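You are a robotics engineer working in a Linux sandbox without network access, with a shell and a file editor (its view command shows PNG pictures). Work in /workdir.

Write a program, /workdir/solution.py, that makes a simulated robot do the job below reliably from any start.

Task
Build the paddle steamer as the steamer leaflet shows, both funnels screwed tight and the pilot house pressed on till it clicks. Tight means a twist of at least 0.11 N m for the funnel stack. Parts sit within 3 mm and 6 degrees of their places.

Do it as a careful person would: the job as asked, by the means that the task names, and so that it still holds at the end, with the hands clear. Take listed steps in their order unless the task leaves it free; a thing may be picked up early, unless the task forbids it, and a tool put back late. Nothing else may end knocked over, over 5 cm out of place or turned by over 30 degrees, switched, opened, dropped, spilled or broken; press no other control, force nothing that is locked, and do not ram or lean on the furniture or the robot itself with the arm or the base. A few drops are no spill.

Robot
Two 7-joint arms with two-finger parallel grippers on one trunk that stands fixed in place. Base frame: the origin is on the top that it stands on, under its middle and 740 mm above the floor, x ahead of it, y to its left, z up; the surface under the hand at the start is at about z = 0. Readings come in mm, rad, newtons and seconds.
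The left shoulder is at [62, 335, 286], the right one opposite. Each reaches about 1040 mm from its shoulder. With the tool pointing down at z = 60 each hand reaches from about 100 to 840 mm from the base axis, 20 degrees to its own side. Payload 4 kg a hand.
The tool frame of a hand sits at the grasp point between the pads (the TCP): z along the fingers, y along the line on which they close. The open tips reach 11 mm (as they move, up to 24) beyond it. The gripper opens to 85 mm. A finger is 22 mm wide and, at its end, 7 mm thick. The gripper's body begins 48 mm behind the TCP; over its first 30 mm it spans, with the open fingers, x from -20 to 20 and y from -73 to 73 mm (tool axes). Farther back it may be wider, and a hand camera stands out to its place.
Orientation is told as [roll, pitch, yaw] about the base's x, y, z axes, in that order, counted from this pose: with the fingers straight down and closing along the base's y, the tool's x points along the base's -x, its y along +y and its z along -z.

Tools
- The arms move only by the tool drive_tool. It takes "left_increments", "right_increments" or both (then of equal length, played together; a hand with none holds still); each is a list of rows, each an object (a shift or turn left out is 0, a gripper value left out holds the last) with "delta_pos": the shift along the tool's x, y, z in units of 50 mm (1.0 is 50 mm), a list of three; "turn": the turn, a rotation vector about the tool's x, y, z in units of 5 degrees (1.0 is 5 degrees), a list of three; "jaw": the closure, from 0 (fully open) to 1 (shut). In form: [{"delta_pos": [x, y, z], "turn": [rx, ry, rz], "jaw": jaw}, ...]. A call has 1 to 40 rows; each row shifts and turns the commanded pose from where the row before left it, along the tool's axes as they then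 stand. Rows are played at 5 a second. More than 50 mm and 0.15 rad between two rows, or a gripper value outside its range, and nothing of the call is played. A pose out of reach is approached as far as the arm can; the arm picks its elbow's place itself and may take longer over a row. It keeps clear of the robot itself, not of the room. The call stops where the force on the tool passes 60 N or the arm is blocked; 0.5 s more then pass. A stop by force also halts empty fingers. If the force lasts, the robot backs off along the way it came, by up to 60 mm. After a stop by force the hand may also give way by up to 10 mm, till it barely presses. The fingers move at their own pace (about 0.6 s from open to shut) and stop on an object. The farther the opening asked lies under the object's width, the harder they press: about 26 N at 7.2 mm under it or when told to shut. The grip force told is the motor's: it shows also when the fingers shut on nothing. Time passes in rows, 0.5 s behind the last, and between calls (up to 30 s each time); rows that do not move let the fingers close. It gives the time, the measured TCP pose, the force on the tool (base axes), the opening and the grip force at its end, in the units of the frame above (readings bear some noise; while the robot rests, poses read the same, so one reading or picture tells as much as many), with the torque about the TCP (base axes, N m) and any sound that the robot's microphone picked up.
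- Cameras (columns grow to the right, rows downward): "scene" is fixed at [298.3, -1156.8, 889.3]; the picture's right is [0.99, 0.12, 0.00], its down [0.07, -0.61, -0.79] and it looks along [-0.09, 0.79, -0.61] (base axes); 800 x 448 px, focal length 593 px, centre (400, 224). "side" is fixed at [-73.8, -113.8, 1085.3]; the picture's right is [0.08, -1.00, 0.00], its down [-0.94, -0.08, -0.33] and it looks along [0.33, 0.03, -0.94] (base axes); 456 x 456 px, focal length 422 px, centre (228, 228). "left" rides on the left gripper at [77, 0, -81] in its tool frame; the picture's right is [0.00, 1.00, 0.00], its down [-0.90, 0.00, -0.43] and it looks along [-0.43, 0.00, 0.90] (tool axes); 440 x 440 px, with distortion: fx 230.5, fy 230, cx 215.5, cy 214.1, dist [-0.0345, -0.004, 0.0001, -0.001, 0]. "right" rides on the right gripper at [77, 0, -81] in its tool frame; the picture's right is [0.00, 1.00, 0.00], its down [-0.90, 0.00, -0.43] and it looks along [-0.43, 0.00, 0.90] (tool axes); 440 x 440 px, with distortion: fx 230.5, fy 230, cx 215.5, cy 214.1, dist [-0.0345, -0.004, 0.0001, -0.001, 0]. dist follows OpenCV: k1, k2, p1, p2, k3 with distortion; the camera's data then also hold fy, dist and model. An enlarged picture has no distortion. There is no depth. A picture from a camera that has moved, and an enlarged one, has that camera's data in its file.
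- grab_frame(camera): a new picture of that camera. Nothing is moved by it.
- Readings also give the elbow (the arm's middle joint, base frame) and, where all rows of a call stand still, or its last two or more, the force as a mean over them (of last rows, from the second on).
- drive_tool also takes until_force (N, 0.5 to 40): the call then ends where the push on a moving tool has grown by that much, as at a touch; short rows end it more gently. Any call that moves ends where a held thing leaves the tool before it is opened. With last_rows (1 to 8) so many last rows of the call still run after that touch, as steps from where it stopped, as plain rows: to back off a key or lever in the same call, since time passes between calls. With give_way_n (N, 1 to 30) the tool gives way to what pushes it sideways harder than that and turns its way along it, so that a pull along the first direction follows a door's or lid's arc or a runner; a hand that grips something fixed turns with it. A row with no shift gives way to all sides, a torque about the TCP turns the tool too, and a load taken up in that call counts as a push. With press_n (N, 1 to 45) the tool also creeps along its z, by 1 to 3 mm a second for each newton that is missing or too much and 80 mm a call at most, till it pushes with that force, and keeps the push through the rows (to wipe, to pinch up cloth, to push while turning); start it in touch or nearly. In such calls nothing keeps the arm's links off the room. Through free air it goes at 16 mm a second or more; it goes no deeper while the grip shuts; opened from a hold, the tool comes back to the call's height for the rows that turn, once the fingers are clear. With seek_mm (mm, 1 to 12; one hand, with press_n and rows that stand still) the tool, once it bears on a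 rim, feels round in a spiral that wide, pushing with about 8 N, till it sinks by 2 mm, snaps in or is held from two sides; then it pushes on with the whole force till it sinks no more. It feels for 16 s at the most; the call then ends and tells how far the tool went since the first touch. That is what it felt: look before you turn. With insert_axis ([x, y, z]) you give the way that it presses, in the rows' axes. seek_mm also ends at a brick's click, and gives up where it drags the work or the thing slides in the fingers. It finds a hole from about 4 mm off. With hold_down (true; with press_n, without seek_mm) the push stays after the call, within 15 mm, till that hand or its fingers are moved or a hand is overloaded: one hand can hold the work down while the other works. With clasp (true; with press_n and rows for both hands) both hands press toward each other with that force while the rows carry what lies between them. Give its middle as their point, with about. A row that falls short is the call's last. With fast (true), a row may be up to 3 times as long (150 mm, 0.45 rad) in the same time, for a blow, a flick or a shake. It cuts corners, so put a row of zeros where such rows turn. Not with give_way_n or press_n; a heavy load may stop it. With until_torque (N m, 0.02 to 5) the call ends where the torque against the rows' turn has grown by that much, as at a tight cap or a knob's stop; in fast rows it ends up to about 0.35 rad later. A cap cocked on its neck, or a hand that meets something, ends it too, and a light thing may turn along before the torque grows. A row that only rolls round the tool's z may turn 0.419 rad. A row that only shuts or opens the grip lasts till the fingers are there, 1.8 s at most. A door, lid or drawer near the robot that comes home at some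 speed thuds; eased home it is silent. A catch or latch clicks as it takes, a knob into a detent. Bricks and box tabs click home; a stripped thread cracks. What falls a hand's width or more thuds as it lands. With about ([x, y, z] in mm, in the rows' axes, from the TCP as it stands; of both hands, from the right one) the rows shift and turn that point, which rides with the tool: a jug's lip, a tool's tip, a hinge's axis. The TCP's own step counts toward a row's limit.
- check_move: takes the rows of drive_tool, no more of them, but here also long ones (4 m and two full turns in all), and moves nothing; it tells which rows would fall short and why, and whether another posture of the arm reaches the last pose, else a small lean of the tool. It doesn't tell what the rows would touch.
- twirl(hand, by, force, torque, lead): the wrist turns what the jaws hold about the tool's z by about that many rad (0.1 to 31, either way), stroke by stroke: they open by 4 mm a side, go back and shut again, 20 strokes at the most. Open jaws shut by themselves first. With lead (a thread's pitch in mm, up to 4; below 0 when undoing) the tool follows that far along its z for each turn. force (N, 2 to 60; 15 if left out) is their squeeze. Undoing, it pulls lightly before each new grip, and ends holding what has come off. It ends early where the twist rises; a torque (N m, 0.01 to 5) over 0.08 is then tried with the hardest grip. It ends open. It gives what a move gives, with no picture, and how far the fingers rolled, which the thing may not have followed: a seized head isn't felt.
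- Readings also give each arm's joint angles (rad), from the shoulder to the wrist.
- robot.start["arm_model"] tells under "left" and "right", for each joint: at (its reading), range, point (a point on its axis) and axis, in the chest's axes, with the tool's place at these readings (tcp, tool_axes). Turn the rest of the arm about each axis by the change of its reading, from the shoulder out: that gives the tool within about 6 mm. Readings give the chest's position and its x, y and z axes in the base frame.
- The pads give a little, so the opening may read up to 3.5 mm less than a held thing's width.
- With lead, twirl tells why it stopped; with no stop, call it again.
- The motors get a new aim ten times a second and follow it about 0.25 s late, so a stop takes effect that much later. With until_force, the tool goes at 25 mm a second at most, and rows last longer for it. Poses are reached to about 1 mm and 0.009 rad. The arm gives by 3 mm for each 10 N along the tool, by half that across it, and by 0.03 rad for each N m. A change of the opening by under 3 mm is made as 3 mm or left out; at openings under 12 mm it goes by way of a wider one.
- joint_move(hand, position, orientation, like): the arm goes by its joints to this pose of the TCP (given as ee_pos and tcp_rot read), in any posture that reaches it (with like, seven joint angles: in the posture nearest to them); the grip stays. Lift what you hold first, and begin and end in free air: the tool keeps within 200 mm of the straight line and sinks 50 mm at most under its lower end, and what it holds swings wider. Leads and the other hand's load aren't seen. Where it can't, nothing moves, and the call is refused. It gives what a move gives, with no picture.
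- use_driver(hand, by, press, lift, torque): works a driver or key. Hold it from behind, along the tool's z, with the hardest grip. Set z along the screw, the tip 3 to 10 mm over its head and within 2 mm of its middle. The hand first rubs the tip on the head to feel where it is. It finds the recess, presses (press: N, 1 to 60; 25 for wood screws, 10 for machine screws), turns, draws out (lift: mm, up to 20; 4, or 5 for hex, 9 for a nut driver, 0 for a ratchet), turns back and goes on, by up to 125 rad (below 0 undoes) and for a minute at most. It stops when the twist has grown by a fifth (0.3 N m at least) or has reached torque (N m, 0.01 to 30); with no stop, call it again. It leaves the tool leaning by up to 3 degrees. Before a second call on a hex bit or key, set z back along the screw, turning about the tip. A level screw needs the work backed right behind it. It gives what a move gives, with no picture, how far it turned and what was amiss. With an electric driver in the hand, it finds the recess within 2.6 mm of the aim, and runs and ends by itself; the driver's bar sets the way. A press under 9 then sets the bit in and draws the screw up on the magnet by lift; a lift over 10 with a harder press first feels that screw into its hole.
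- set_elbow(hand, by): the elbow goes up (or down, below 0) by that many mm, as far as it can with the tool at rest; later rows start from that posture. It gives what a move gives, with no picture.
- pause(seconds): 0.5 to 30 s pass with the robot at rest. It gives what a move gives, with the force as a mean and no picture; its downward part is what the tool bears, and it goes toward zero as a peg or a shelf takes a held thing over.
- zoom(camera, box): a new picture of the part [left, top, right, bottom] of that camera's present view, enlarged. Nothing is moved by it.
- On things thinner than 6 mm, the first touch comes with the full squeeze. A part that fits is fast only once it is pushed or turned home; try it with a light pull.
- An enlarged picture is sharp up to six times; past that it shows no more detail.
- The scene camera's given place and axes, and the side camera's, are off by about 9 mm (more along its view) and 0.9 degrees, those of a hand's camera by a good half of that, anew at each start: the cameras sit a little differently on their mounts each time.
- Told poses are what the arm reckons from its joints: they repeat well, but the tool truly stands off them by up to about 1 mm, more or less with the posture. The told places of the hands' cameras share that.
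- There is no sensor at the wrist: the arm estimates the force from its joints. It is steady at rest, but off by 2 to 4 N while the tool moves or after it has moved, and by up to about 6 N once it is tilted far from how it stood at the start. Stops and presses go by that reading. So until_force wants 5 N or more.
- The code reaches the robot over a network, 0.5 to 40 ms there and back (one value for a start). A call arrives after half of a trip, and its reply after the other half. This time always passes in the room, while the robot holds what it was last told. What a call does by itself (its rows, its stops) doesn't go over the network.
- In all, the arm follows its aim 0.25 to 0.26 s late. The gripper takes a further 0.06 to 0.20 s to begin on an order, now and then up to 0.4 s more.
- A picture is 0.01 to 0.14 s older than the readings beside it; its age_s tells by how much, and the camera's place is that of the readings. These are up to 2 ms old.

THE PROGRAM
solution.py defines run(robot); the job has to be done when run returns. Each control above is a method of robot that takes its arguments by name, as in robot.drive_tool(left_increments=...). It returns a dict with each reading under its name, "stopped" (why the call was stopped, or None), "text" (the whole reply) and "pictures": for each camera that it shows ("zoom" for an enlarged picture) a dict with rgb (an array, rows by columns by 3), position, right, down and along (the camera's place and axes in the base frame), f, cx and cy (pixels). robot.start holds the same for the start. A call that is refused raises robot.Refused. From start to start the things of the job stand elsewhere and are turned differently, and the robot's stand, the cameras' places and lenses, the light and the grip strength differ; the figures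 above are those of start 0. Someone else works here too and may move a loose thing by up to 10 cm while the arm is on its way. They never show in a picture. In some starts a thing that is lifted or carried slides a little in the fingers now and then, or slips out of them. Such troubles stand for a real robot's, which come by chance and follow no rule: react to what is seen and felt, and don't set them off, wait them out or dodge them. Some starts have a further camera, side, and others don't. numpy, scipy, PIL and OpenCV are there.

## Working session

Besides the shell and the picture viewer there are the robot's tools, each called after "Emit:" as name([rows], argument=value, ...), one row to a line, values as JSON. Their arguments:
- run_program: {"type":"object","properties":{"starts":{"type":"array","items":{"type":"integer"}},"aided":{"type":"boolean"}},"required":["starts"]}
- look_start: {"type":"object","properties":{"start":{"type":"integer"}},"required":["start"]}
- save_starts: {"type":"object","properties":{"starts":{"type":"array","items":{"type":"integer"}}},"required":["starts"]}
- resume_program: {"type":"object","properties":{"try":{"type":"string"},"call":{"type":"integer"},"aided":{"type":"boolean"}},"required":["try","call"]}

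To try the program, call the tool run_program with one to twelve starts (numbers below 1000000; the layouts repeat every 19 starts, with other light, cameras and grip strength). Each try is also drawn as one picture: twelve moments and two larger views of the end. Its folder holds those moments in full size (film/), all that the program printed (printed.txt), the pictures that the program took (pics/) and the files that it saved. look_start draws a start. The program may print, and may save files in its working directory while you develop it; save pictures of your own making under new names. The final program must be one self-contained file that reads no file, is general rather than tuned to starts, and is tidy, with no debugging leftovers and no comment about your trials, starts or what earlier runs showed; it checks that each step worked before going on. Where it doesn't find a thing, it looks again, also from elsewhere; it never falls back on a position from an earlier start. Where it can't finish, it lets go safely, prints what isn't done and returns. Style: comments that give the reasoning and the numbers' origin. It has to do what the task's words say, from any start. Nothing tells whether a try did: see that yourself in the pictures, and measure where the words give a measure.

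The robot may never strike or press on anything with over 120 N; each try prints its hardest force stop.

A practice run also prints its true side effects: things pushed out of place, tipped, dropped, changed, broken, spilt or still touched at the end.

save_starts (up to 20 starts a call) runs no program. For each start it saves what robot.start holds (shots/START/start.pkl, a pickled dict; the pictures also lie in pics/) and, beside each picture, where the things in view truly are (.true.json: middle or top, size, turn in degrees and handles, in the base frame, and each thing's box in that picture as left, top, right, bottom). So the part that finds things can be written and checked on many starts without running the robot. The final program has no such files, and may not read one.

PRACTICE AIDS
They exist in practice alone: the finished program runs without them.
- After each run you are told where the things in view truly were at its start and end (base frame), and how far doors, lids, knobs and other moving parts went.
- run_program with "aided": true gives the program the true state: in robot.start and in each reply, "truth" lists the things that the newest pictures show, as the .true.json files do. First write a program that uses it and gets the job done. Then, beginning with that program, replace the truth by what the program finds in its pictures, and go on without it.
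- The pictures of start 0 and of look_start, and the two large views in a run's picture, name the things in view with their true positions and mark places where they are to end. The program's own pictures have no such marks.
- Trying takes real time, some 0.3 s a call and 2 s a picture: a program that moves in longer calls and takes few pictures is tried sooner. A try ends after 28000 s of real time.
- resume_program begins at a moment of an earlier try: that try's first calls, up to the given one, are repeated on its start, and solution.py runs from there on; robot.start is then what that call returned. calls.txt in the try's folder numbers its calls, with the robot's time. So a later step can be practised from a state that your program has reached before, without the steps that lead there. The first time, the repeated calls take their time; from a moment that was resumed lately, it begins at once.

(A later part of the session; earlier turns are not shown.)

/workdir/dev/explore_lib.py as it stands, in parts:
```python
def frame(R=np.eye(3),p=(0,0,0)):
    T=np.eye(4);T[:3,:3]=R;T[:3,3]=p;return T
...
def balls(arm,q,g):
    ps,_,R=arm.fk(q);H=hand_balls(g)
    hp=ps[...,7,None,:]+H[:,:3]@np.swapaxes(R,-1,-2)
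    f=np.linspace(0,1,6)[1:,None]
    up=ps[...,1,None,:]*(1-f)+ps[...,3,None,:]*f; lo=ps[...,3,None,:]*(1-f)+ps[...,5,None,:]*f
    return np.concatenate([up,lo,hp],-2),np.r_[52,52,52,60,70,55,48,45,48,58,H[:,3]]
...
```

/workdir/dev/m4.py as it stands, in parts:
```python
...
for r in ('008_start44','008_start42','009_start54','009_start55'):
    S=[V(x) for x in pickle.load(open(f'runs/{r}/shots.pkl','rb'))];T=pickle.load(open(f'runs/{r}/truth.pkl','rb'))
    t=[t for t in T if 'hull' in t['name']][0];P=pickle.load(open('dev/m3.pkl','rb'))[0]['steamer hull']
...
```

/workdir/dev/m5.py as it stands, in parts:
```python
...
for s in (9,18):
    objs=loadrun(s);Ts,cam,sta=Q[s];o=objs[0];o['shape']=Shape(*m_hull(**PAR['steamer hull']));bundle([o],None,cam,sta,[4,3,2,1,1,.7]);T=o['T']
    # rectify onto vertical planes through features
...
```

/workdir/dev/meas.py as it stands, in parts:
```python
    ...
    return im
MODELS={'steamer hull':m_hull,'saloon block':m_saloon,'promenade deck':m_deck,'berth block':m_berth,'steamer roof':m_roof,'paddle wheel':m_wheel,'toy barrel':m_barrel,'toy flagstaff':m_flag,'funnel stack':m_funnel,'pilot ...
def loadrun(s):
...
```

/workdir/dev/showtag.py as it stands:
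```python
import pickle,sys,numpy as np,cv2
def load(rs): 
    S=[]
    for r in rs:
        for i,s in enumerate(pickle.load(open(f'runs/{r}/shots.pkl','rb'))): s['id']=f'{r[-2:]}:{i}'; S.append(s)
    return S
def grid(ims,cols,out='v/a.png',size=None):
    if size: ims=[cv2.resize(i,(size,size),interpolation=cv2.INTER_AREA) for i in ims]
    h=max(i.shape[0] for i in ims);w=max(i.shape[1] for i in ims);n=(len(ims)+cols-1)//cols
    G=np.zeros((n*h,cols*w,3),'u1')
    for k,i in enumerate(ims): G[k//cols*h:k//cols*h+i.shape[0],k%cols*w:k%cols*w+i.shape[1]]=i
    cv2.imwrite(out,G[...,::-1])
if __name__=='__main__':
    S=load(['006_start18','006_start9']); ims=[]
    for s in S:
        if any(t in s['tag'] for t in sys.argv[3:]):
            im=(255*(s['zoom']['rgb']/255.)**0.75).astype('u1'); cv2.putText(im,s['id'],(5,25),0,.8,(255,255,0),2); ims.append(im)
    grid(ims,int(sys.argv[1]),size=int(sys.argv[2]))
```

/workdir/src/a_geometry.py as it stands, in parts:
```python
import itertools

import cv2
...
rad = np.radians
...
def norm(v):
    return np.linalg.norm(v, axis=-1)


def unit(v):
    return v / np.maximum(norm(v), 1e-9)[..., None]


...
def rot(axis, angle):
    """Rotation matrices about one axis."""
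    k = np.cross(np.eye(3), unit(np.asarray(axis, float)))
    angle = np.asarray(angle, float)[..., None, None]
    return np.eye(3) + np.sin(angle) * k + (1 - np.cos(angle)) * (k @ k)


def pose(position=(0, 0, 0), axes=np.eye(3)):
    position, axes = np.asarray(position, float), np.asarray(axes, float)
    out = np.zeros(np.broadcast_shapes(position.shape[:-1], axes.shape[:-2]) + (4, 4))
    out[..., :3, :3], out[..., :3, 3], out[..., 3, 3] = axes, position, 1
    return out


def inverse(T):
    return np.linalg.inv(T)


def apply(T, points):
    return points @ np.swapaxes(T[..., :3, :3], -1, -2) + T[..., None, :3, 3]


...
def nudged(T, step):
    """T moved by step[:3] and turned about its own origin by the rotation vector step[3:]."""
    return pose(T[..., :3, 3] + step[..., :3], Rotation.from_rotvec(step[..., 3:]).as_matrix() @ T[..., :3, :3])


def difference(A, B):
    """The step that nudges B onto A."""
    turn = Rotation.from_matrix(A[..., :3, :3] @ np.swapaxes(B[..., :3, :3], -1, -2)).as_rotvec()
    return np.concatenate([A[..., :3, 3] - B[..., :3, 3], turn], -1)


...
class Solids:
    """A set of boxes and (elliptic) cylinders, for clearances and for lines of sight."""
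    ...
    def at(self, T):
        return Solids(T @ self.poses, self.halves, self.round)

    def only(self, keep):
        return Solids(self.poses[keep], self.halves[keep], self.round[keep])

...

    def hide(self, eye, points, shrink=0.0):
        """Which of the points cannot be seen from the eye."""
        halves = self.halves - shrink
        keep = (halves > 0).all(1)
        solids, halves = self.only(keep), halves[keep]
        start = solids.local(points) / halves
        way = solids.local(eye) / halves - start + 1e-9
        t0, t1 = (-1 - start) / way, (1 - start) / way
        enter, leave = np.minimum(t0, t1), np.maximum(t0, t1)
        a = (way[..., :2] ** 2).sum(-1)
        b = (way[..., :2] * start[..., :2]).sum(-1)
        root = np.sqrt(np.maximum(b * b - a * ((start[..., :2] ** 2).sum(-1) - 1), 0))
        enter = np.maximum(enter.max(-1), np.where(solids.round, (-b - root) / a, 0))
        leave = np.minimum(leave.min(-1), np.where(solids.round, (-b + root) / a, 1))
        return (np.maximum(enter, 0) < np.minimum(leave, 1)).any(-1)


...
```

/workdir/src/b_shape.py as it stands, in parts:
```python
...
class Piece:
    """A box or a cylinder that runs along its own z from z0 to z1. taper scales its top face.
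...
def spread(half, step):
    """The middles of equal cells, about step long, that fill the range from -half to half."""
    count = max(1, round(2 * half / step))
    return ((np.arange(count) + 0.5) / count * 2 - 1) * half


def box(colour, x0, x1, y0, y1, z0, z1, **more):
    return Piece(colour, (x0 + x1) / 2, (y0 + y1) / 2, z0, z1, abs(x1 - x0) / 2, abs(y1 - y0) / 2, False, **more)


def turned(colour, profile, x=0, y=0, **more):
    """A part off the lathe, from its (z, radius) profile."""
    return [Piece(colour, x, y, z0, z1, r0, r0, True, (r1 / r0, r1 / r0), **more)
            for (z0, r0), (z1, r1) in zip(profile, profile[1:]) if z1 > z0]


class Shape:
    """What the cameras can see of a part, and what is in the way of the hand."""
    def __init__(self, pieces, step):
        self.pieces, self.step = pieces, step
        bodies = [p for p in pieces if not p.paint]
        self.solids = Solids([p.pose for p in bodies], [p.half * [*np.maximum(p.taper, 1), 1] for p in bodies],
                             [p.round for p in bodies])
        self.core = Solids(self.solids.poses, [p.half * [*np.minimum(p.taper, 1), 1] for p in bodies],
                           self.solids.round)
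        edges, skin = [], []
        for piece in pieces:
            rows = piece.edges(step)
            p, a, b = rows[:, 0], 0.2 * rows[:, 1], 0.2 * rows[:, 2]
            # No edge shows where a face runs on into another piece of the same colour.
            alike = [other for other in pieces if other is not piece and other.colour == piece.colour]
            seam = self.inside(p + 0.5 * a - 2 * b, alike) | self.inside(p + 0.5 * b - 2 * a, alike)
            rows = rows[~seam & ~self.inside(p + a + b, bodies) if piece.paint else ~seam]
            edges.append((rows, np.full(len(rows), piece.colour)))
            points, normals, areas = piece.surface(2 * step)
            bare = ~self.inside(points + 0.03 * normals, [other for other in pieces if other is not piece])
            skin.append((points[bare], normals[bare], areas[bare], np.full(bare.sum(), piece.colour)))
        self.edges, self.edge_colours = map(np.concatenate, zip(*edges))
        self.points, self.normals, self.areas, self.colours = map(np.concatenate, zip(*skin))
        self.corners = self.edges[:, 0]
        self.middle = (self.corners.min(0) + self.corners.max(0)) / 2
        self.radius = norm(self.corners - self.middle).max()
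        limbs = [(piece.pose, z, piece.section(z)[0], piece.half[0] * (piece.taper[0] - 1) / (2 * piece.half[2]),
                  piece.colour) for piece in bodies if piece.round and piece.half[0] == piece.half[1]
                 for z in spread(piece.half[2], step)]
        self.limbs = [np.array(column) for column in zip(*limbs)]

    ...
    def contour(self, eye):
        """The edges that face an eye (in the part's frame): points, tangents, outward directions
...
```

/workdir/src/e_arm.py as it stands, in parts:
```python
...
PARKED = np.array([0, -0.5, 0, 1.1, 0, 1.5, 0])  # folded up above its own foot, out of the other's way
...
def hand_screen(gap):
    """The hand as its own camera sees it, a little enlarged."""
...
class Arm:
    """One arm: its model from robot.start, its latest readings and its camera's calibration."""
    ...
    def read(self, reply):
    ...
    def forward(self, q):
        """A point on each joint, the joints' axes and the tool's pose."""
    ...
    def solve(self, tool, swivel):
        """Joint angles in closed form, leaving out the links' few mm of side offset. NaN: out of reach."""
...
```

View /workdir/v/a.png

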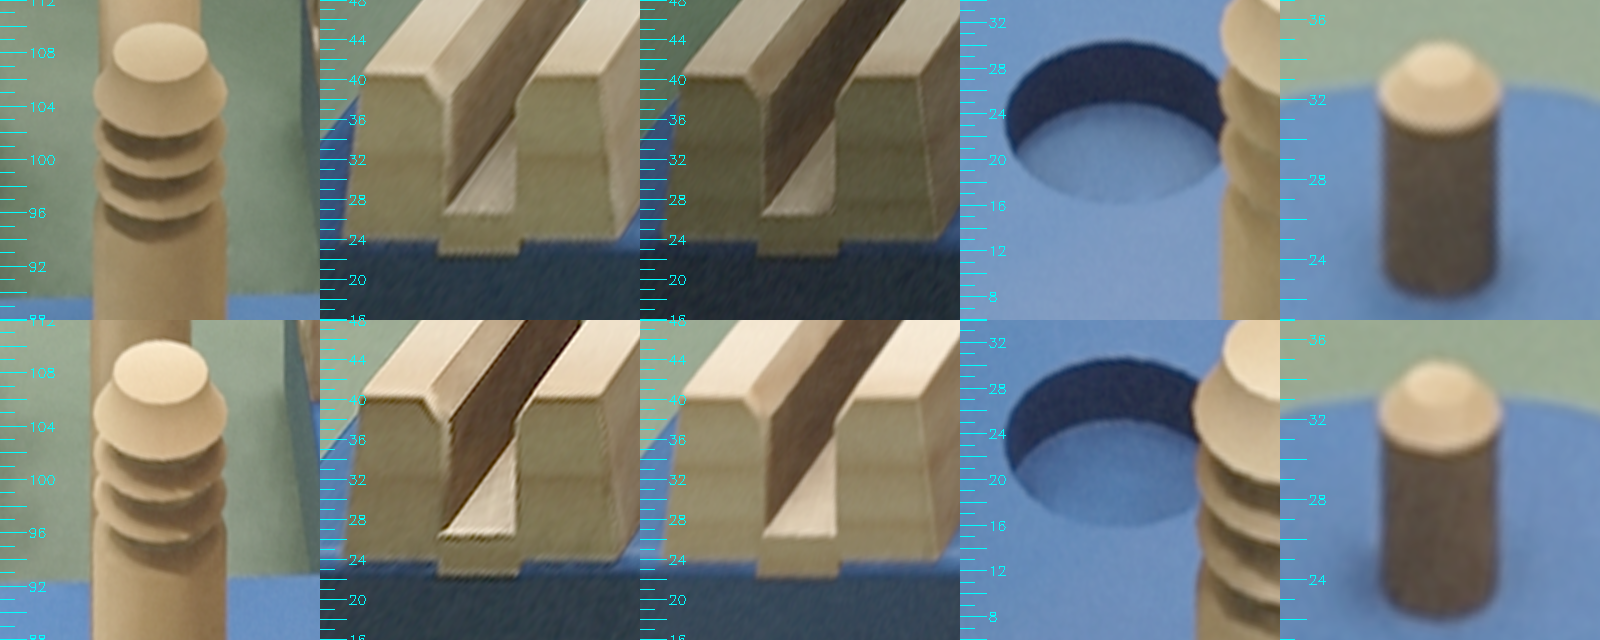

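```bash
cd /workdir && cat > src/c_parts.py <<'E'

# ----------------------------------------------------------------------------------------------
# The kit. All sizes are measured on the parts; their places and their order are the leaflet's.
# A part's x runs towards the bow and its z upwards, as it sits in the finished steamer.
# ----------------------------------------------------------------------------------------------

TABLE, BOARD, BLUE, WHITE, WOOD, ORANGE, YELLOW, RED, BROWN, BLACK, PANE = range(11)
POSTS = (-54, -2)  # the two threaded posts along the hull, 10 mm thick
POST_TOP = 108.2
THREAD_PITCH = 3.0
ALONG_Y = rot(X, -np.pi / 2)
QUARTERS = rot(Z, rad([0, 90, 180, 270]))
ANY_TURN = rot(Z, rad(np.arange(0, 360, 15)))
HALF_TURNS = np.array([np.eye(3), rot(Z, np.pi), rot(X, np.pi), rot(Y, np.pi)])


class Pinch:
    """Two opposite faces that the jaws can hold. They close along the y of axes; places (x, z) are where
    the pads can touch, and aims are the places at which the finger tips are aimed."""

    def __init__(self, width, places, aims, axes=np.eye(3)):
        self.width, self.axes = width, axes
        self.places, self.aims = (np.array([(x, 0, z) for x in xs for z in zs], float) @ axes.T
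                                  for xs, zs in (places, aims))


class Kind:
    """A kind of part.
    colour     what to look for first
    rests      the directions that can point up when it lies, by how many quarter turns they are from upright
    same       turns about its middle that change nothing; alike: turns that change little in a picture
    entry      how far above its seat it first meets the posts, peg or socket that guide it"""

    def __init__(self, name, pieces, step, colour, rests, pinches=(), same=HALF_TURNS[:1], alike=HALF_TURNS[:1],
                 entry=0.0):
        self.name, self.colour, self.rests, self.pinches, self.entry = name, colour, rests, pinches, entry
        self.shape = Shape(pieces, step)
        self.round = len(same) >= len(ANY_TURN)
        middle = self.shape.middle * (Z if self.round else 1)
        self.same, self.alike = (pose(middle - turns @ middle, turns) for turns in (same, alike))


def mouth(radius, z, x=0, y=0, colour=BLACK):
    return turned(colour, [(z - 0.05, radius), (z + 0.05, radius)], x, y, paint=True)


def peg(radius, z0, z1, x, y=0, chamfer=1.5):
    return turned(WOOD, [(z0, radius), (z1 - chamfer, radius), (z1, radius - min(chamfer, 1.4))], x, y)


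def round_pinches(width, z0, z1, turns=ANY_TURN[:12]):
    return [Pinch(width, ([0], np.arange(z0, z1 + 0.1)), ([0], np.arange(z0 + 2, z1, 5.0)), axes) for axes in turns]


def hull_kind():
    pieces = [box(BLUE, -92.2, 87.5, -38, 38, 0, 24), Piece(BLUE, 87.5, 0, 0, 24, 72.5, 38, True), *peg(3, 24, 34, 144)]
    for side in (-1, 1):
        pieces += [box(BLUE, -160, -92.2, side * 24.2, side * 38, 0, 24), *mouth(10.2, 24, 106, side * 16, BLUE)]
        pieces += [Piece(WOOD, -135.3 + x, side * 31, 24, 41, 5.1, 7, False, (0.65, 1)) for x in (-8.65, 8.65)]
    for x in POSTS:
        pieces += peg(5, 24, POST_TOP, x, chamfer=3.3)
    return Kind("hull", pieces, 3, BLUE, [[Z]], alike=HALF_TURNS[:2])


def storey_kind(name, colour, size, seat, nose=0.0, panes=None, more=()):
    """A block or a deck that slides down over both posts. panes: count, spacing, width, foot and head."""
    (a, b), height, holes = np.array(size[:2]) / 2, size[2], [x - seat[0] for x in POSTS]
    pieces = [box(colour, -a, a - nose, -b, b, 0, height), *more]
    pieces += [piece for x in holes for z in (0, height) for piece in mouth(5.4, z, x)]
    places, aims = spread(a, 3), np.arange(-32.0, 33, 8)
    pinches = [Pinch(2 * b, (places[places < a - nose], spread(height / 2, 1.5) + height / 2),
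                     (aims, np.arange(height - 4.0, 0, -10))),]
    if nose:
        pieces.append(Piece(colour, a - nose, 0, 0, height, nose, b, True))
        return Kind(name, pieces, 3, colour, [[Z], [], [-Z]], pinches, alike=HALF_TURNS, entry=POST_TOP - seat[2])
    count, spacing, width, foot, head = panes
    pieces += [box(PANE, x - width / 2, x + width / 2, y - 0.05, y + 0.05, foot, head, paint=True)
               for x in spread(count * spacing / 2, spacing) for y in (-b, b)]
    # A block that has tumbled is righted by way of standing on its end, held near the other end.
    ends = [-a + 20, a - 20]
    pinches += [Pinch(2 * b, (places, spread(height / 2, 3) + height / 2), (ends, [height / 2])),
                Pinch(height, (places, spread(b, 3)), (ends, [0]), rot(X, np.pi / 2))]
    pinches[-1].places[:, 2] = pinches[-1].aims[:, 2] = height / 2
    return Kind(name, pieces, 3, colour, [[Z], [X, -X], [Y, -Y, -Z]], pinches, alike=HALF_TURNS,
                entry=POST_TOP - seat[2])


def wheel_kind():
    pieces = [box(RED, -25, 25, -22, 22, -1.9, 1.9, axes=rot(Y, rad(22.5 + 45 * k))) for k in range(4)]
    pieces += turned(RED, [(-22, 12.2), (22, 12.2)], axes=ALONG_Y)
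    pieces += turned(WOOD, [(-38, 2.1), (-37, 3), (-22, 3)], axes=ALONG_Y)
    pieces += turned(WOOD, [(22, 3), (37, 3), (38, 2.1)], axes=ALONG_Y)
    # It is held across its diameter, where each pad lies on the edges of two paddles.
    across = Pinch(47.6, (spread(22, 3), [-8, 8]), ([0], [-8]), QUARTERS[1])
    return Kind("paddle wheel", pieces, 2, RED, [[Z], [Y]], [across], same=HALF_TURNS[:2],
                alike=rot(Y, rad([0, 15, -15])), entry=14)


def barrel_kind():
    pieces = []
    for axes in HALF_TURNS[::2]:
        pieces += turned(BROWN, [(0, 11.3), (6, 10.7)], axes=axes) + turned(BLACK, [(6, 10.7), (8, 10.15)], axes=axes)
        pieces += turned(BROWN, [(8, 10.1), (14, 9.4), (15, 8.5)], axes=axes)
    return Kind("barrel", pieces, 1.5, BROWN, [[Z], [X]], round_pinches(22.4, -6, 6),
                same=np.concatenate([ANY_TURN, ANY_TURN @ HALF_TURNS[2]]), entry=5.5)


def funnel_kind():
    pieces = turned(BLACK, [(0, 11), (36, 11)]) + turned(RED, [(36, 11.1), (42, 11.1)]) + mouth(5.35, 0)
    pieces += turned(BLACK, [(42, 11), (44, 11.1), (49.7, 13), (52.2, 13), (53, 12.5)])
    # The first pinches hold it by its shaft, to stand it up; the others by its crown, to screw it on.
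    return Kind("funnel", pieces, 1.5, BLACK, [[Z], [X], [-Z]], round_pinches(22, 10, 42) + round_pinches(26, 46, 53),
                same=ANY_TURN, alike=HALF_TURNS[::2], entry=12)


def house_kind():
    pieces = [box(WHITE, -13, 13, -13, 13, 0, 26), box(RED, -14.9, 14.9, -14.9, 14.9, 26, 30), *mouth(4.9, 0)]
    pieces += [box(PANE, -9, 9, 12.95, 13.05, 12, 22, paint=True, axes=axes) for axes in QUARTERS]
    pinches = [Pinch(30, (spread(15, 2), [26.5, 28, 29.5]), ([-8, 0, 8], [28, 18]), axes) for axes in QUARTERS[:2]]
    return Kind("pilot house", pieces, 1.5, RED, [[Z], [X], [-Z]], pinches, same=QUARTERS, entry=9)


def flagstaff_kind():
    pieces = turned(WOOD, [(0, 7), (16, 7), (19.2, 2.5), (70, 2.5)]) + mouth(3.25, 0)
    pieces.append(box(RED, 52.5, 68, -1, 1, 2.5, 23.8, taper=(0.02, 1), axes=rot(Y, -np.pi / 2)))
    return Kind("flagstaff", pieces, 1.5, WOOD, [[Z], [Y, -Y, -X]], round_pinches(14, 0, 16), entry=10)


def board_kind():
    pieces = [box(BOARD, -130, 130, -140, 140, 0, 9), *peg(3, 9, 18, 85, 95)]
    pieces += [box(WOOD, x - 4.5, x + 4.5, -45, 35, 9, 17) for x in (-40, 45)]
    return Kind("board", pieces, 6, BOARD, [[Z]], alike=QUARTERS)


HULL, TRAY, WHEEL, BARREL = hull_kind(), board_kind(), wheel_kind(), barrel_kind()
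FUNNEL, HOUSE, FLAGSTAFF = funnel_kind(), house_kind(), flagstaff_kind()
SEATS = {"saloon": (-7, 0, 24), "deck": (-4.5, 0, 54), "berth": (-8, 0, 62), "roof": (-3, 0, 88)}
SALOON = storey_kind("saloon block", WHITE, (140, 52, 30), SEATS["saloon"], panes=(6, 22, 12, 13, 25))
DECK = storey_kind("promenade deck", ORANGE, (165, 60, 8), SEATS["deck"], nose=18.4)
BERTH = storey_kind("berth block", YELLOW, (124, 42, 26), SEATS["berth"], panes=(5, 24, 11, 11, 21))
ROOF = storey_kind("roof", RED, (150, 56, 8), SEATS["roof"], nose=17.2, more=peg(4, 8, 17, 47))

# The leaflet's steps in their order, with each part's seat in the hull's frame.
STEPS = [(BARREL, (106, 16, 33.5)), (BARREL, (106, -16, 33.5)), (WHEEL, (-135.3, 0, 30)),
         (SALOON, SEATS["saloon"]), (DECK, SEATS["deck"]), (BERTH, SEATS["berth"]), (ROOF, SEATS["roof"]),
         (FUNNEL, (POSTS[0], 0, 96)), (FUNNEL, (POSTS[1], 0, 96)), (FLAGSTAFF, (144, 0, 24)), (HOUSE, (44, 0, 96))]
E
cat > src/d_vision.py <<'E'

# ----------------------------------------------------------------------------------------------
# Vision. Colours tell roughly where a part lies; its edges then give its pose to tenths of a mm.
# ----------------------------------------------------------------------------------------------

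#COLOURS#
OPPONENT = np.array([[0.33, 0.33, 0.33], [0.9, -0.9, 0], [0.45, 0.45, -0.9]], np.float32)


class View:
    """An enlarged picture from a hand's camera. screen: the robot and the room, where no part can show."""

    def __init__(self, arm, picture, screen):
        self.arm, self.tool = arm, arm.tool
        axes = Rotation.from_matrix(np.c_[picture["right"], picture["down"], picture["along"]]).as_matrix()
        self.told = pose(picture["position"], axes)
        self.focal, self.centre = picture["f"], np.array([picture["cx"], picture["cy"]]) - 0.5
        self.rgb = picture["rgb"]
        self.size = np.array(self.rgb.shape[1::-1])
        self.hand = hand_screen(arm.gap).at(arm.tool)
        self.screen = screen + self.hand
        self.slip = np.zeros(6)  # how far the tool stands off its told pose; set by a fit

    @property
    def camera(self):
        return nudged(self.tool, self.slip) @ inverse(self.tool) @ self.told @ nudged(np.eye(4), self.arm.camera_error)

    @functools.cached_property
    def smooth(self):
        return cv2.GaussianBlur(self.rgb.astype(np.float32), (0, 0), 0.8)

    @functools.cached_property
    def paints(self):
        return paint_shares(self.smooth[::2, ::2] * self.arm.balance)

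    @functools.cached_property
    def bare(self):
        """Where, at half size, neither the robot nor the room is in the way; found on a coarse grid."""
        grid = np.stack(np.meshgrid(*[np.arange(2.5, size, 6) for size in self.size]), -1)
        hidden = self.screen.hide(self.camera[:3, 3], self.on_level(grid, 5.0))
        hidden = cv2.dilate(hidden.astype(np.uint8), np.ones((3, 3), np.uint8))
        return cv2.resize(hidden, self.paints.shape[1::-1], interpolation=cv2.INTER_NEAREST) == 0

    def project(self, points):
        """Pixels and depths."""
        p = apply(inverse(self.camera), points)
        return p[..., :2] / np.maximum(p[..., 2:], 1) * self.focal + self.centre, p[..., 2]

    def shows(self, pixels, border=0):
        return ((pixels > border) & (pixels < self.size - 1 - border)).all(-1)

    def on_level(self, pixels, height):
        """Where the rays through the pixels reach a height."""
        camera = self.camera
        rays = (pixels - self.centre) / self.focal @ camera[:3, :2].T + camera[:3, 2]
        return camera[:3, 3] + rays * ((height - camera[2, 3]) / np.minimum(rays[..., 2], -0.1))[..., None]

    def unexplained(self, things):
        """The part of bare that none of these things covers. A board's face counts as background."""
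        covered = np.zeros(self.paints.shape[:2], np.uint8)
        for thing in things:
            for colour, corners in thing.kind.shape.outlines:
                pixels, depths = self.project(apply(thing.pose, corners))
                if colour != BOARD and depths.min() > 20:
                    cv2.fillConvexPoly(covered, cv2.convexHull(np.round(pixels * 2).astype(np.int32)), 1, shift=2)
        return self.bare & (cv2.dilate(covered, np.ones((3, 3), np.uint8)) == 0)

    def edges(self, shape, T, span, others):
        """Looks up to span mm to either side of the shape's predicted edges for steps in colour. Gives the
        points, the directions in which they were measured, how far off they are, weights and mm per pixel."""
        camera = self.camera
        eye = camera[:3, 3]
        points, tangents, _, _ = shape.contour(apply(inverse(T), eye[None])[0])
        points, tangents = apply(T, points), tangents @ T[:3, :3].T
        pixels, depths = self.project(points)
        along, scale = self.project(points + 0.1 * tangents)[0] - pixels, depths / self.focal
        keep = (depths > 30) & self.shows(pixels, 6) & (norm(along) * scale > 0.03)
        keep[keep] = ~(others.near(eye, points[keep]) + self.hand).hide(eye, points[keep])
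        if keep.sum() < 5:
            return None
        points, pixels, along, scale = points[keep], pixels[keep], unit(along[keep]), scale[keep]
        across = along[:, ::-1] * [1, -1]
        reach = int(max(3, span / np.median(scale)))
        steps = np.arange(-reach - 2, reach + 3)
        places = pixels[:, None] + steps[:, None] * across[:, None]
        profile = sum(cv2.remap(self.smooth, (places + k * along[:, None]).astype(np.float32), None, cv2.INTER_LINEAR,
                                borderMode=cv2.BORDER_REPLICATE) for k in (-2, 0, 2)) @ OPPONENT.T / 3
        slope = norm(profile[:, 2:] - profile[:, :-2])
        peaks = (slope[:, 1:-1] >= slope[:, 2:]) & (slope[:, 1:-1] > slope[:, :-2])
        best = (np.minimum(slope[:, 1:-1], 25) * peaks * np.exp(-0.5 * (steps[2:-2] / (0.6 * reach)) ** 2)).argmax(1)
        rows = np.arange(len(points))
        before, peak, after = (slope[rows, best + k] for k in range(3))
        offsets = steps[2:-2][best] + 0.5 * (before - after) / np.minimum(before - 2 * peak + after, -1e-6)
        found = peaks[rows, best]
        directions = np.c_[across, -(across * (pixels - self.centre)).sum(1) / self.focal] @ camera[:3, :3].T
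        return points, directions, offsets * scale * found, np.clip((peak - 3) / 8, 0, 1) * found, scale


def belief(T, shift, turn, axes=np.eye(3)):
    """A pose known beforehand, to so many mm along and so many rad about the axes."""
    rows = np.kron(np.eye(2), axes.T) / np.r_[shift * np.ones(3), turn * np.ones(3)][:, None]
    return T, rows.T @ rows


def fit(shape, T, views, spans, others, prior=None, calibrate=False):
    """Moves a pose till the shape's edges lie on those in the views (Gauss-Newton), searching less widely in
    each round. Told tool poses are off by about 0.4 mm, so each but the last view's may give by that much:
    the result is then in step with the hand as it stands. With calibrate, the camera's mount is fitted too.
    Gives the pose and the share of the predicted edges that were found within a pixel or 0.4 mm."""
    stations = list({id(view.tool): None for view in reversed(views)})
    arm, slips, share = views[-1].arm, np.zeros((len(stations), 6)), 0.0
    loose = np.repeat([0.4, 0.0007] * len(stations), 3)
    loose[:6] *= 1 if calibrate else 1e-3
    stiffness = 1 / np.r_[[30] * 3, [0.5] * 3, np.repeat([5, 0.01], 3) * (1 if calibrate else 1e-5), loose] ** 2
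    for span in spans:
        normal = np.diag(stiffness)
        pull = -stiffness * np.r_[np.zeros(6), arm.camera_error * calibrate, slips.ravel()]
        if prior:
            normal[:6, :6] += prior[1]
            pull[:6] += prior[1] @ difference(prior[0], T)
        hits, floor = [], apply(T, shape.corners)[:, 2].min()
        for view in views:
            station = stations.index(id(view.tool))
            view.slip = slips[station]
            found, camera = view.edges(shape, T, span, others), view.camera
            view.slip = np.zeros(6)
            if found is None:
                continue
            points, directions, offsets, weights, scale = found
            hits.append((np.abs(offsets) < np.maximum(scale, 0.4)) * (weights > 0.2))
            rows = np.zeros((len(points), len(pull)))
            rows[:, :6] = np.c_[directions, np.cross(points - T[:3, 3], directions)]
            rows[:, 6:12] = -np.c_[directions @ camera[:3, :3], np.cross(points - camera[:3, 3], directions) @ camera[:3, :3]]
            rows[:, 12 + 6 * station:][:, :6] = -np.c_[directions, np.cross(points - view.tool[:3, 3], directions)]
            # Neighbouring points err alike, so a view counts as 24 points at most. Edges at a thing's foot
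            # count less, as they run into its shadow.
            width = np.maximum(span / 4, 0.5 * scale)
            weights = weights / (1 + (offsets / width) ** 2) / (0.1 ** 2 + (0.4 * scale) ** 2)
            weights *= min(1, 24 / len(points)) * np.where((points[:, 2] < floor + 1.5) & (floor < 20), 0.3, 1)
            normal += rows.T @ (rows * weights[:, None])
            pull += rows.T @ (weights * offsets)
        if not hits:
            return T, 0.0
        step = np.linalg.solve(normal, pull).reshape(-1, 6)
        T, slips, share = nudged(T, step[0]), slips + step[2:], np.concatenate(hits).mean()
        arm.camera_error = arm.camera_error + step[1] * calibrate
    return T, share
E
python - <<'E'
import re
s=open('/workdir/src/a_geometry.py').read()
s=s.replace("import itertools\n","import functools\nimport itertools\n")
s=s.replace('''    def hide(self, eye''','''    def near(self, eye, points):
        """The solids that may lie between the eye and the points, judged by their bounding balls."""
        if not len(points):
            return Solids()
        middle = points.mean(0)
        way, centres = eye - middle, self.poses[:, :3, 3] - middle
        off = centres - np.clip(centres @ way / (way @ way), 0, 1)[:, None] * way
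        return self.only(norm(off) < norm(self.halves) + norm(points - middle).max())

    def hide(self, eye''')
open('/workdir/src/a_geometry.py','w').write(s)
s=open('/workdir/src/b_shape.py').read()
s=s.replace("        edges, skin = [], []\n","        self.outlines = [(p.colour, p.edges(step)[:, 0]) for p in bodies]\n        edges, skin = [], []\n")
open('/workdir/src/b_shape.py','w').write(s)
E
cat > dev/lib.py <<'E'
import sys,pickle,glob,time,json,os;sys.path.insert(0,'/workdir/dev')
for _f in sorted(glob.glob('/workdir/src/*.py')): exec(compile(open(_f).read(),_f,'exec'))
from showtag import grid
np.set_printoptions(precision=2,suppress=True,linewidth=200)
RUNS=sorted(glob.glob('/workdir/runs/00[89]_*'))
KINDS={'steamer hull':HULL,'saloon block':SALOON,'promenade deck':DECK,'berth block':BERTH,'steamer roof':ROOF,'paddle wheel':WHEEL,'toy barrel':BARREL,'toy flagstaff':FLAGSTAFF,'funnel stack':FUNNEL,'pilot house':HOUSE,'fittings board':TRAY,'deck board':TRAY}
def loadviews(r):
    n=int(r.split('start')[1]);st=pickle.load(open(f'/workdir/shots/{n%19}/start.pkl','rb'));arms={h:Arm(st,h) for h in ('left','right')};out=[];last=None
    for a in arms.values(): a.joints=PARKED.copy();a.tool=a.forward(a.joints)[2]
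    for s in pickle.load(open(r+'/shots.pkl','rb')):
        a=arms[s['hand']]
        if np.abs(a.joints-s['q']).max()>.01: a.tool=pose(*s['pose']);a.joints=np.array(s['q'])
        a.gap=s['gap'];v=View(a,s['zoom'],arms['left'].column+arms['right'].column);v.tag=s['tag'];out.append(v)
    return arms,out,pickle.load(open(r+'/truth.pkl','rb'))
def overlay(v,items,k=1,gamma=.8,crop=None):
    im=(255*(v.rgb/255.)**gamma).astype('u1');im=cv2.resize(im,None,fx=k,fy=k,interpolation=2)
    for sh,T in items:
        m=v.edges(sh,T,1,Solids())
        if m is None: continue
        for u in v.project(m[0])[0]: cv2.circle(im,tuple(int(x) for x in ((u+.5)*k-.5)*16),10,(0,255,255),-1,cv2.LINE_AA,4)
    return im
E
cat > dev/t1.py <<'E'
exec(open('/workdir/dev/lib.py').read())
out={}
for r in RUNS:
    arms,V,T=loadviews(r);t=[t for t in T if 'hull' in t['name']][0];Tt=pose([*t['centre'][:2],0],rot(Z,rad(t['yaw'])));t0=time.time();row=[]
    for h,a in arms.items():
        vs=[v for v in V if v.arm is a and v.tag=='hull']
        T0=nudged(Tt,np.array([3,-3,0,0,0,.015]))
        Th,sh=fit(HULL.shape,T0,vs,[12,10,8,6,5,4,3,2,1.5,1,1],Solids(),belief(T0,[50,50,.5],[.002,.002,1]),True)
        g=[]
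        for v in V:
            if v.arm is a:
                p=v.rgb.reshape(-1,3).astype(float);k=(p[:,1]>1.08*p[:,0])&(p[:,1]>1.12*p[:,2])&(p[:,1]>50);g.append(np.median(p[k],0) if k.sum()>5000 else np.full(3,np.nan))
        g=np.array(g);row.append(f"{difference(Th,Tt)*[1,1,1,57,57,57]} {sh:.2f} G{np.nanmedian(g[:4],0)} r/g sd {np.nanstd(g[:,0]/g[:,1]):.3f} g sd {np.nanstd(g[:,1]):.0f}");out[r,h]=(a.camera_error,Th)
    print(r[-2:],' | '.join(row),f'{time.time()-t0:.1f}s')
pickle.dump(out,open('dev/cal.pkl','wb'))
E
python dev/t1.py
```

```text
38 [ 0.06 -1.8   0.21 -0.03  0.04  0.03] 0.95 G[105.5 118.5  89.5] r/g sd 0.012 g sd 25 | [ 1.26  0.71 -0.65 -0.08  0.13 -0.4 ] 0.79 G[135.  151.5 119. ] r/g sd 0.006 g sd 14 1.2s
39 [ 0.46  0.25  0.31 -0.05  0.14 -0.22] 0.79 G[109.  122.5  92.5] r/g sd 0.009 g sd 20 | [ 1.72  0.97  0.04  0.04 -0.15 -0.01] 0.94 G[112. 135. 107.] r/g sd 0.008 g sd 19 1.1s
40 [ 1.53 -1.2   0.18  0.01 -0.04 -0.14] 0.94 G[102.5 114.   79.5] r/g sd 0.007 g sd 18 | [ 2.05  0.96 -0.5   0.01  0.1   0.23] 0.68 G[ 97.5 110.5  75.5] r/g sd 0.009 g sd 21 1.3s
41 [ 1.15 -0.11 -0.19  0.07 -0.11  0.01] 0.77 G[ 91.  110.5  89.5] r/g sd 0.010 g sd 29 | [ 0.3  -0.05 -0.08 -0.04 -0.05 -0.08] 0.94 G[123.5 144.5 113.5] r/g sd 0.008 g sd 16 1.2s
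42 [ 2.14  1.19  0.34  0.01 -0.2  -0.04] 0.94 G[103.  115.   84.5] r/g sd 0.006 g sd 16 | [-0.26 -0.5  -0.06  0.   -0.04  0.19] 0.94 G[85.5 98.5 71. ] r/g sd 0.006 g sd 14 1.2s
43 [0.94 1.1  0.13 0.02 0.08 0.5 ] 0.92 G[75.  82.5 54.5] r/g sd 0.006 g sd 18 | [ 2.08 -0.88 -0.81 -0.03  0.09  0.56] 0.80 G[113.  132.5 102.5] r/g sd 0.005 g sd 14 1.2s
44 [ 1.92 -2.45  1.15 -0.06  0.11  0.13] 0.76 G[116.  141.  112.5] r/g sd 0.011 g sd 26 | [ 2.94 -0.45 -0.99 -0.02  0.07  0.74] 0.70 G[129.  151.  115.5] r/g sd 0.010 g sd 13 1.1s
45 [ 4.04 -3.99 -0.15  0.01  0.31  0.55] 0.36 G[ 91. 102.  75.] r/g sd 0.013 g sd 21 | [ 3.63 -0.68 -1.24  0.16  0.12  0.2 ] 0.76 G[ 98.  107.5  79. ] r/g sd 0.008 g sd 14 1.2s
46 [ 1.02 -0.08  0.08  0.15  0.04 -0.04] 0.95 G[110.  128.5  97.5] r/g sd 0.011 g sd 26 | [-0.54  0.39  0.24  0.09 -0.03 -0.01] 0.93 G[113.  129.5  98.5] r/g sd 0.006 g sd 14 1.1s
47 [ 0.5  -2.32  0.2  -0.12  0.04 -0.19] 0.94 G[106.5 121.   89.5] r/g sd 0.006 g sd 18 | [-0.57 -0.59 -0.2  -0.12  0.05 -0.27] 0.93 G[ 91.  102.   72.5] r/g sd 0.009 g sd 19 1.1s
48 [ 1.35 -0.19  0.09 -0.01 -0.08 -0.36] 0.91 G[161. 180. 139.] r/g sd 0.011 g sd 29 | [-0.33  0.07 -0.24 -0.05 -0.07 -0.36] 0.93 G[171.5 188.5 143. ] r/g sd 0.006 g sd 17 1.1s
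49 [ 1.39  1.32  0.12  0.06 -0.1  -0.51] 0.89 G[ 94.  108.5  82. ] r/g sd 0.009 g sd 24 | [ 1.21 -4.61  0.45  0.02  0.11 -0.79] 0.61 G[123.  144.5 117. ] r/g sd 0.009 g sd 16 1.1s
50 [-0.22 -1.11 -0.53  0.    0.08 -0.02] 0.79 G[106.  119.5  85.5] r/g sd 0.012 g sd 27 | [ 1.17 -2.32 -0.54  0.04 -0.06 -0.15] 0.73 G[125.5 151.  116. ] r/g sd 0.007 g sd 13 1.1s
51 [-0.11  1.15  0.18  0.03  0.01  0.46] 0.93 G[105.  121.5  94. ] r/g sd 0.011 g sd 23 | [ 1.33 -1.47  0.62  0.18  0.05  0.61] 0.58 G[ 95.5 110.5  84. ] r/g sd 0.007 g sd 20 1.1s
52 [-0.29 -2.09 -1.48  0.87  0.3  -0.12] 0.51 G[ 87.  100.   69.5] r/g sd 0.014 g sd 21 | [-0.45 -0.65 -0.31  0.34  0.05  0.44] 0.77 G[120.  132.5  94. ] r/g sd 0.009 g sd 12 1.1s
53 [ 0.81  0.11 -0.22 -0.07 -0.06  0.28] 0.93 G[107.  120.   89.5] r/g sd 0.006 g sd 17 | [-1.82 -2.42 -0.52  0.09  0.08  0.06] 0.87 G[102.5 115.   83. ] r/g sd 0.008 g sd 19 1.1s
54 [-0.72 -0.17  0.17  0.13 -0.09 -0.37] 0.94 G[109.5 127.5  97.5] r/g sd 0.007 g sd 19 | [ 0.23  0.4   0.03  0.08 -0.05 -0.28] 0.93 G[104.5 123.   92. ] r/g sd 0.012 g sd 21 1.1s
55 [ 1.11 -0.34 -0.    0.07 -0.    0.33] 0.94 G[82.5 96.5 72.5] r/g sd 0.014 g sd 21 | [ 1.27 -1.5  -0.44  0.27 -0.    0.88] 0.59 G[124.5 136.5 102.5] r/g sd 0.009 g sd 13 1.1s
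56 [ 1.12 -1.46  0.09  0.01 -0.08  0.12] 0.94 G[110. 120.  84.] r/g sd 0.004 g sd 21 | [ 0.61  0.45 -0.05 -0.01  0.05  0.04] 0.85 G[103.5 116.   82. ] r/g sd 0.007 g sd 20 1.0s
```

```bash
cd /workdir && python - <<'E'
s=open('src/d_vision.py').read()
s=s.replace("def fit(shape, T, views, spans, others,","def fit(shape, T, views, span, others,")
s=s.replace("""(Gauss-Newton), searching less widely in
    each round. Told""","""(Gauss-Newton), searching span mm wide at
    first and less as it settles. Told""")
s=s.replace("    for span in spans:\n","    for _ in range(40):\n")
s=s.replace("hits, floor = [],","hits, moves, floor = [], [],")
s=s.replace("width = np.maximum(span / 4, 0.5 * scale)","width = np.maximum(span / 3, 0.5 * scale)")
s=s.replace("            pull += rows.T @ (weights * offsets)\n","            pull += rows.T @ (weights * offsets)\n            moves.append(rows)\n")
s=s.replace("""        arm.camera_error = arm.camera_error + step[1] * calibrate
""","""        arm.camera_error = arm.camera_error + step[1] * calibrate
        moved = np.abs(np.concatenate(moves) @ step.ravel()).mean()
        if span < 1 and moved < 0.02:
            break
        if span >= 1 and moved < span / 25:
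            span *= 0.6
""")
open('src/d_vision.py','w').write(s)
s=open('dev/t1.py').read()
s=s.replace("[12,10,8,6,5,4,3,2,1.5,1,1]","12").replace(""" G{np.nanmedian(g[:4],0)} r/g sd {np.nanstd(g[:,0]/g[:,1]):.3f} g sd {np.nanstd(g[:,1]):.0f}""",""" {a.camera_error*[1,1,1,57,57,57]}""")
open('dev/t1.py','w').write(s)
E
python dev/t1.py
```

```text
38 [ 0.07 -1.79  0.21 -0.03  0.03  0.03] 0.95 [-3.4  -1.12  4.36  0.47 -0.09 -0.24] | [ 0.71 -0.03 -0.17 -0.08 -0.01 -0.06] 0.94 [ 3.79  4.65 -3.16  0.02 -0.15  0.07] 1.0s
39 [-0.44 -0.86  0.02 -0.03 -0.   -0.16] 0.94 [ 1.83 -2.07 -4.42 -0.87  0.37  0.08] | [ 1.72  0.96  0.05  0.04 -0.14 -0.02] 0.94 [ 1.22  5.56  2.14  0.33 -0.27  0.  ] 1.0s
40 [ 1.53 -1.2   0.19  0.01 -0.04 -0.14] 0.94 [-2.07  1.47  9.42 -0.09  0.34  0.27] | [ 0.38  0.74 -0.01 -0.02 -0.12 -0.21] 0.94 [-5.03  3.81 -7.16 -0.05  0.04  0.24] 1.1s
41 [ 1.71  1.19  0.16 -0.04 -0.02 -0.09] 0.94 [-2.12 -0.98  4.03 -0.24 -0.17 -0.16] | [ 0.29 -0.05 -0.07 -0.04 -0.05 -0.08] 0.94 [ 1.25 -2.59  2.57  0.11 -0.16  0.34] 1.2s
42 [ 2.14  1.18  0.35  0.01 -0.21 -0.04] 0.94 [1.02 1.22 0.57 0.05 0.09 0.02] | [-0.26 -0.51 -0.06  0.01 -0.04  0.18] 0.94 [  0.43  -1.2  -12.46  -0.23   0.4    0.22] 0.9s
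43 [0.94 1.1  0.14 0.02 0.08 0.5 ] 0.93 [-2.6  -6.18  2.58 -0.24 -0.14  0.22] | [-0.33 -1.04 -0.33 -0.03  0.12  0.54] 0.81 [-6.13 -2.66 -0.13  0.21  0.24 -0.12] 1.3s
44 [ 1.66 -1.54  1.04 -0.03  0.09  0.12] 0.78 [-0.46 -1.8  -1.18 -0.29 -0.15 -0.3 ] | [ 2.23 -0.2  -0.84 -0.03 -0.01  0.08] 0.78 [ -2.27   1.94 -11.62  -0.3   -0.22  -0.21] 1.4s
45 [ 3.95 -4.06 -0.52 -0.04  0.39  0.03] 0.47 [-2.5   3.2  -7.43  1.24 -0.05  0.24] | [-0.48 -0.98  0.    0.08  0.07  0.08] 0.89 [-6.78  1.71  0.08 -0.12 -0.12 -0.26] 1.7s
46 [ 1.02 -0.08  0.09  0.15  0.04 -0.04] 0.95 [ 1.18  0.47 -5.47 -0.15  0.02 -0.4 ] | [-0.54  0.39  0.25  0.09 -0.02 -0.  ] 0.93 [ 1.7   3.24 -1.37  0.37  0.37 -0.17] 1.0s
47 [ 0.5  -2.32  0.21 -0.12  0.04 -0.19] 0.94 [-4.65 -2.86  2.36 -0.17  0.09  0.02] | [-0.58 -0.59 -0.19 -0.12  0.06 -0.26] 0.93 [-0.13 -0.11 -2.09  0.05  0.08 -0.19] 0.8s
48 [ 1.35 -0.19  0.1  -0.01 -0.08 -0.36] 0.92 [-0.06  3.25 -0.31 -0.17  0.47  0.08] | [-0.35  0.04 -0.23 -0.05 -0.07 -0.36] 0.94 [-1.93 -0.88 -7.67  0.27 -0.29  0.57] 0.8s
49 [ 1.31  1.35  0.04  0.05 -0.1  -0.44] 0.91 [-4.32  3.63  0.25  0.01  0.53  0.51] | [-0.01  0.17 -0.01  0.01 -0.07 -0.51] 0.91 [-4.36 -6.2  -4.13  0.13  0.18 -0.09] 1.4s
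50 [-0.64  0.89  0.15 -0.04  0.05  0.02] 0.93 [-3.77 -2.47 -5.97 -0.38 -0.04  0.  ] | [ 1.   -1.07  0.2  -0.01 -0.   -0.13] 0.87 [ 1.29  1.77  5.83 -0.56  0.48 -0.23] 1.4s
51 [-0.09  1.14  0.19  0.01  0.01  0.44] 0.94 [ 3.47  0.48 -2.34  0.26 -0.19  0.4 ] | [-0.43 -0.5  -0.08 -0.02  0.09  0.43] 0.94 [-6.56  1.09  6.07  0.35 -0.17 -0.15] 1.7s
52 [ 0.44  1.81  0.2   0.11 -0.08  0.18] 0.93 [  1.92  -1.94 -13.82  -0.13  -0.2    0.11] | [-0.42 -0.5  -0.31  0.1  -0.04  0.21] 0.94 [ -4.74  -1.6  -12.26  -0.5   -0.36  -0.18] 1.3s
53 [ 0.81  0.11 -0.21 -0.06 -0.06  0.28] 0.93 [ 1.38  3.26  5.29 -0.17  0.15 -0.33] | [-1.6  -1.68 -0.4   0.07  0.07  0.09] 0.88 [-5.59  1.76 -5.12 -0.1  -0.6   0.36] 1.2s
54 [-0.72 -0.17  0.18  0.14 -0.1  -0.37] 0.94 [-2.56  1.81 -4.73  0.58  0.15 -0.15] | [ 0.22  0.39  0.04  0.08 -0.05 -0.28] 0.93 [-0.24 -1.74 -1.75 -0.22  0.28 -0.02] 1.1s
55 [ 1.11 -0.35  0.01  0.07 -0.    0.32] 0.95 [-5.99  2.91 -1.4   0.15  0.17 -0.26] | [-0.06 -0.18 -0.26  0.1  -0.04  0.42] 0.88 [ 2.02  1.3  -8.48 -0.35 -0.23  0.18] 1.4s
56 [ 1.12 -1.46  0.1   0.01 -0.08  0.11] 0.94 [ 1.64  2.52 -3.92 -0.09 -0.6   0.02] | [ 0.74  0.64 -0.06  0.05 -0.07  0.05] 0.92 [  0.17   0.84 -19.63   0.3   -0.25   0.47] 0.8s
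```

```bash
cd /workdir && cat > dev/t2.py <<'E'
# label pixels from truth-initialised fits
exec(open('/workdir/dev/lib.py').read())
cal=pickle.load(open('dev/cal.pkl','rb'));rows=[];rng=np.random.default_rng(0)
for r in RUNS:
    if r[-2:] in ('44','45'): continue
    arms,V,T=loadviews(r)
    for h,a in arms.items():
        a.camera_error=cal[r,h][0]
        p=np.concatenate([v.rgb.reshape(-1,3)[::7] for v in V if v.arm is a and v.tag=='tile']).astype(float)
        k=(p[:,1]>1.05*p[:,0])&(p[:,1]>1.12*p[:,2])&(p[:,1]>40);a.balance=np.array([110,125,95])/np.median(p[k],0)
    things=[]
    for t in T:
        if t['name'] not in KINDS: continue
        K=KINDS[t['name']];sh=K.shape;c=np.array(t['centre']);vs=[v for v in V if v.tag=='tile' and v.shows(v.project(c[None])[0],-100)[0]]
        if t['tilt']>30: hy=[rot(Z,rad(a))@rot(Y,rad(t['tilt'])) for a in range(0,360,20)]
        elif t['tilt']>3: continue
        else: hy=[rot(Z,rad(t['yaw']))]
        f=[fit(sh,pose(c-R@sh.middle,R),vs,3,Solids(),belief(pose(c-R@sh.middle,R),1.5,.2 if len(hy)>1 else .02)) for R in hy];P,s=max(f,key=lambda x:x[1])
        if s>.6: things.append((K,P))
    S=sum((K.shape.solids.at(P) for K,P in things),Solids())
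    for v in V:
        eye=v.camera[:3,3];img=v.smooth*v.arm.balance;B=S+v.screen
        def add(pts,cols,name,nrm):
            u,d=v.project(pts);k=v.shows(u,2)&(d>30);k[k]=~B.hide(eye,(pts+.6*nrm)[k]);u=np.round(u[k]).astype(int)
            for c,x in zip(cols[k],img[u[:,1],u[:,0]]): rows.append((c,*x,int(r[-2:]),v.tag=='tile',name))
        for i,(K,P) in enumerate(things):
            sh=K.shape;pts=apply(P,sh.points);n=sh.normals@P[:3,:3].T;w=sh.areas*np.maximum((n*unit(eye-pts)).sum(1)-.15,0)
            k=rng.choice(len(w),150,p=w/w.sum());add(pts[k],sh.colours[k],list(KINDS.values()).index(K),n[k])
        pts=np.c_[rng.uniform(100,440,150),rng.uniform(-420,540,150),np.zeros(150)];u,d=v.project(pts);k=v.shows(u,2);c=img[u[k,1].astype(int),u[k,0].astype(int)];pts=pts[k][(c[:,1]>1.02*c[:,0])&(c[:,1]>1.02*c[:,2])]
        add(pts,np.zeros(len(pts)),-1,Z)
np.save('dev/pix.npy',np.array(rows,float))
E
time python dev/t2.py; cat > dev/t3.py <<'E'
import numpy as np,cv2
R=np.load('dev/pix.npy');names='TABLE BOARD BLUE WHITE WOOD ORANGE YELLOW RED BROWN BLACK PANE'.split()
ims=[]
for c,n in enumerate(names):
    p=R[R[:,0]==c];p=p[np.random.permutation(len(p))[:6000]];x=p[:,1:4]
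    hsv=cv2.cvtColor((x[None]/255).astype('f4'),cv2.COLOR_RGB2HSV)[0];h=(hsv[:,0]+60)%360-60
    im=np.full((400,400,3),255,'u1')
    for k in range(-60,300,30): cv2.line(im,(int((k+60)*400/360),0),(int((k+60)*400/360),199),(200,200,200) if k else (255,0,0),1)
    for k in range(5): cv2.line(im,(0,40*k),(399,40*k),(200,200,200),1);cv2.line(im,(0,200+40*k),(399,200+40*k),(200,200,200) if k else (0,0,0),1)
    for k in range(0,400,50): cv2.line(im,(k,200),(k,399),(200,200,200),1)
    for (a,s,v),col in zip(np.c_[h,hsv[:,1:]],np.clip(x*.85,0,220)):
        im[int(199-199*s),int((a+60)*399/360)]=col;im[int(399-199*s),int(min(v*255,399))]=col
    cv2.putText(im,n,(290,20),0,.7,(0,0,0),2);cv2.rectangle(im,(0,0),(399,399),(0,0,0),1);ims.append(im)
    print(n,len(p),'h',np.percentile(h,[3,15,50,85,97]).round(),'s',np.percentile(hsv[:,1],[3,15,50,85,97]).round(2),'v',np.percentile(hsv[:,2]*255,[3,15,50,85,97]).round())
import sys;sys.path.insert(0,'dev')
from showtag import grid
grid(ims,4)
E
python dev/t3.py
```

```text
TABLE 6000 h [85. 88. 91. 93. 96.] s [0.2  0.21 0.23 0.26 0.31] v [ 73. 103. 134. 160. 178.]
BOARD 6000 h [ 8. 26. 29. 32. 43.] s [0.18 0.2  0.24 0.31 0.6 ] v [ 27.  68.  92. 113. 149.]
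BLUE 6000 h [200. 212. 215. 217. 220.] s [0.27 0.33 0.45 0.55 0.61] v [ 38. 125. 156. 185. 204.]
WHITE 5354 h [ 27.  36.  44.  60. 120.] s [0.02 0.06 0.09 0.24 0.34] v [ 50.  81. 205. 240. 272.]
WOOD 4356 h [26. 32. 37. 41. 61.] s [0.18 0.3  0.47 0.59 0.66] v [ 48.  72. 110. 188. 247.]
ORANGE 6000 h [31. 33. 35. 36. 39.] s [0.58 0.62 0.66 0.69 0.74] v [139. 165. 191. 212. 231.]
YELLOW 5164 h [29. 38. 46. 48. 64.] s [0.43 0.55 0.69 0.82 0.88] v [ 50.  88. 215. 248. 265.]
RED 6000 h [ 2.  4.  6.  8. 16.] s [0.42 0.5  0.63 0.79 0.85] v [ 58.  95. 169. 216. 230.]
BROWN 4410 h [17. 19. 22. 25. 37.] s [0.29 0.45 0.56 0.66 0.71] v [ 18.  29.  80. 125. 147.]
BLACK 6000 h [  1.  13.  35.  78. 104.] s [0.02 0.04 0.1  0.29 0.68] v [ 15.  23.  43.  78. 115.]
PANE 819 h [-13.  29. 210. 221. 249.] s [0.04 0.13 0.32 0.63 0.86] v [ 19.  27.  45. 151. 201.]
real	1m47.639s
user	1m47.104s
sys	0m0.188s
```

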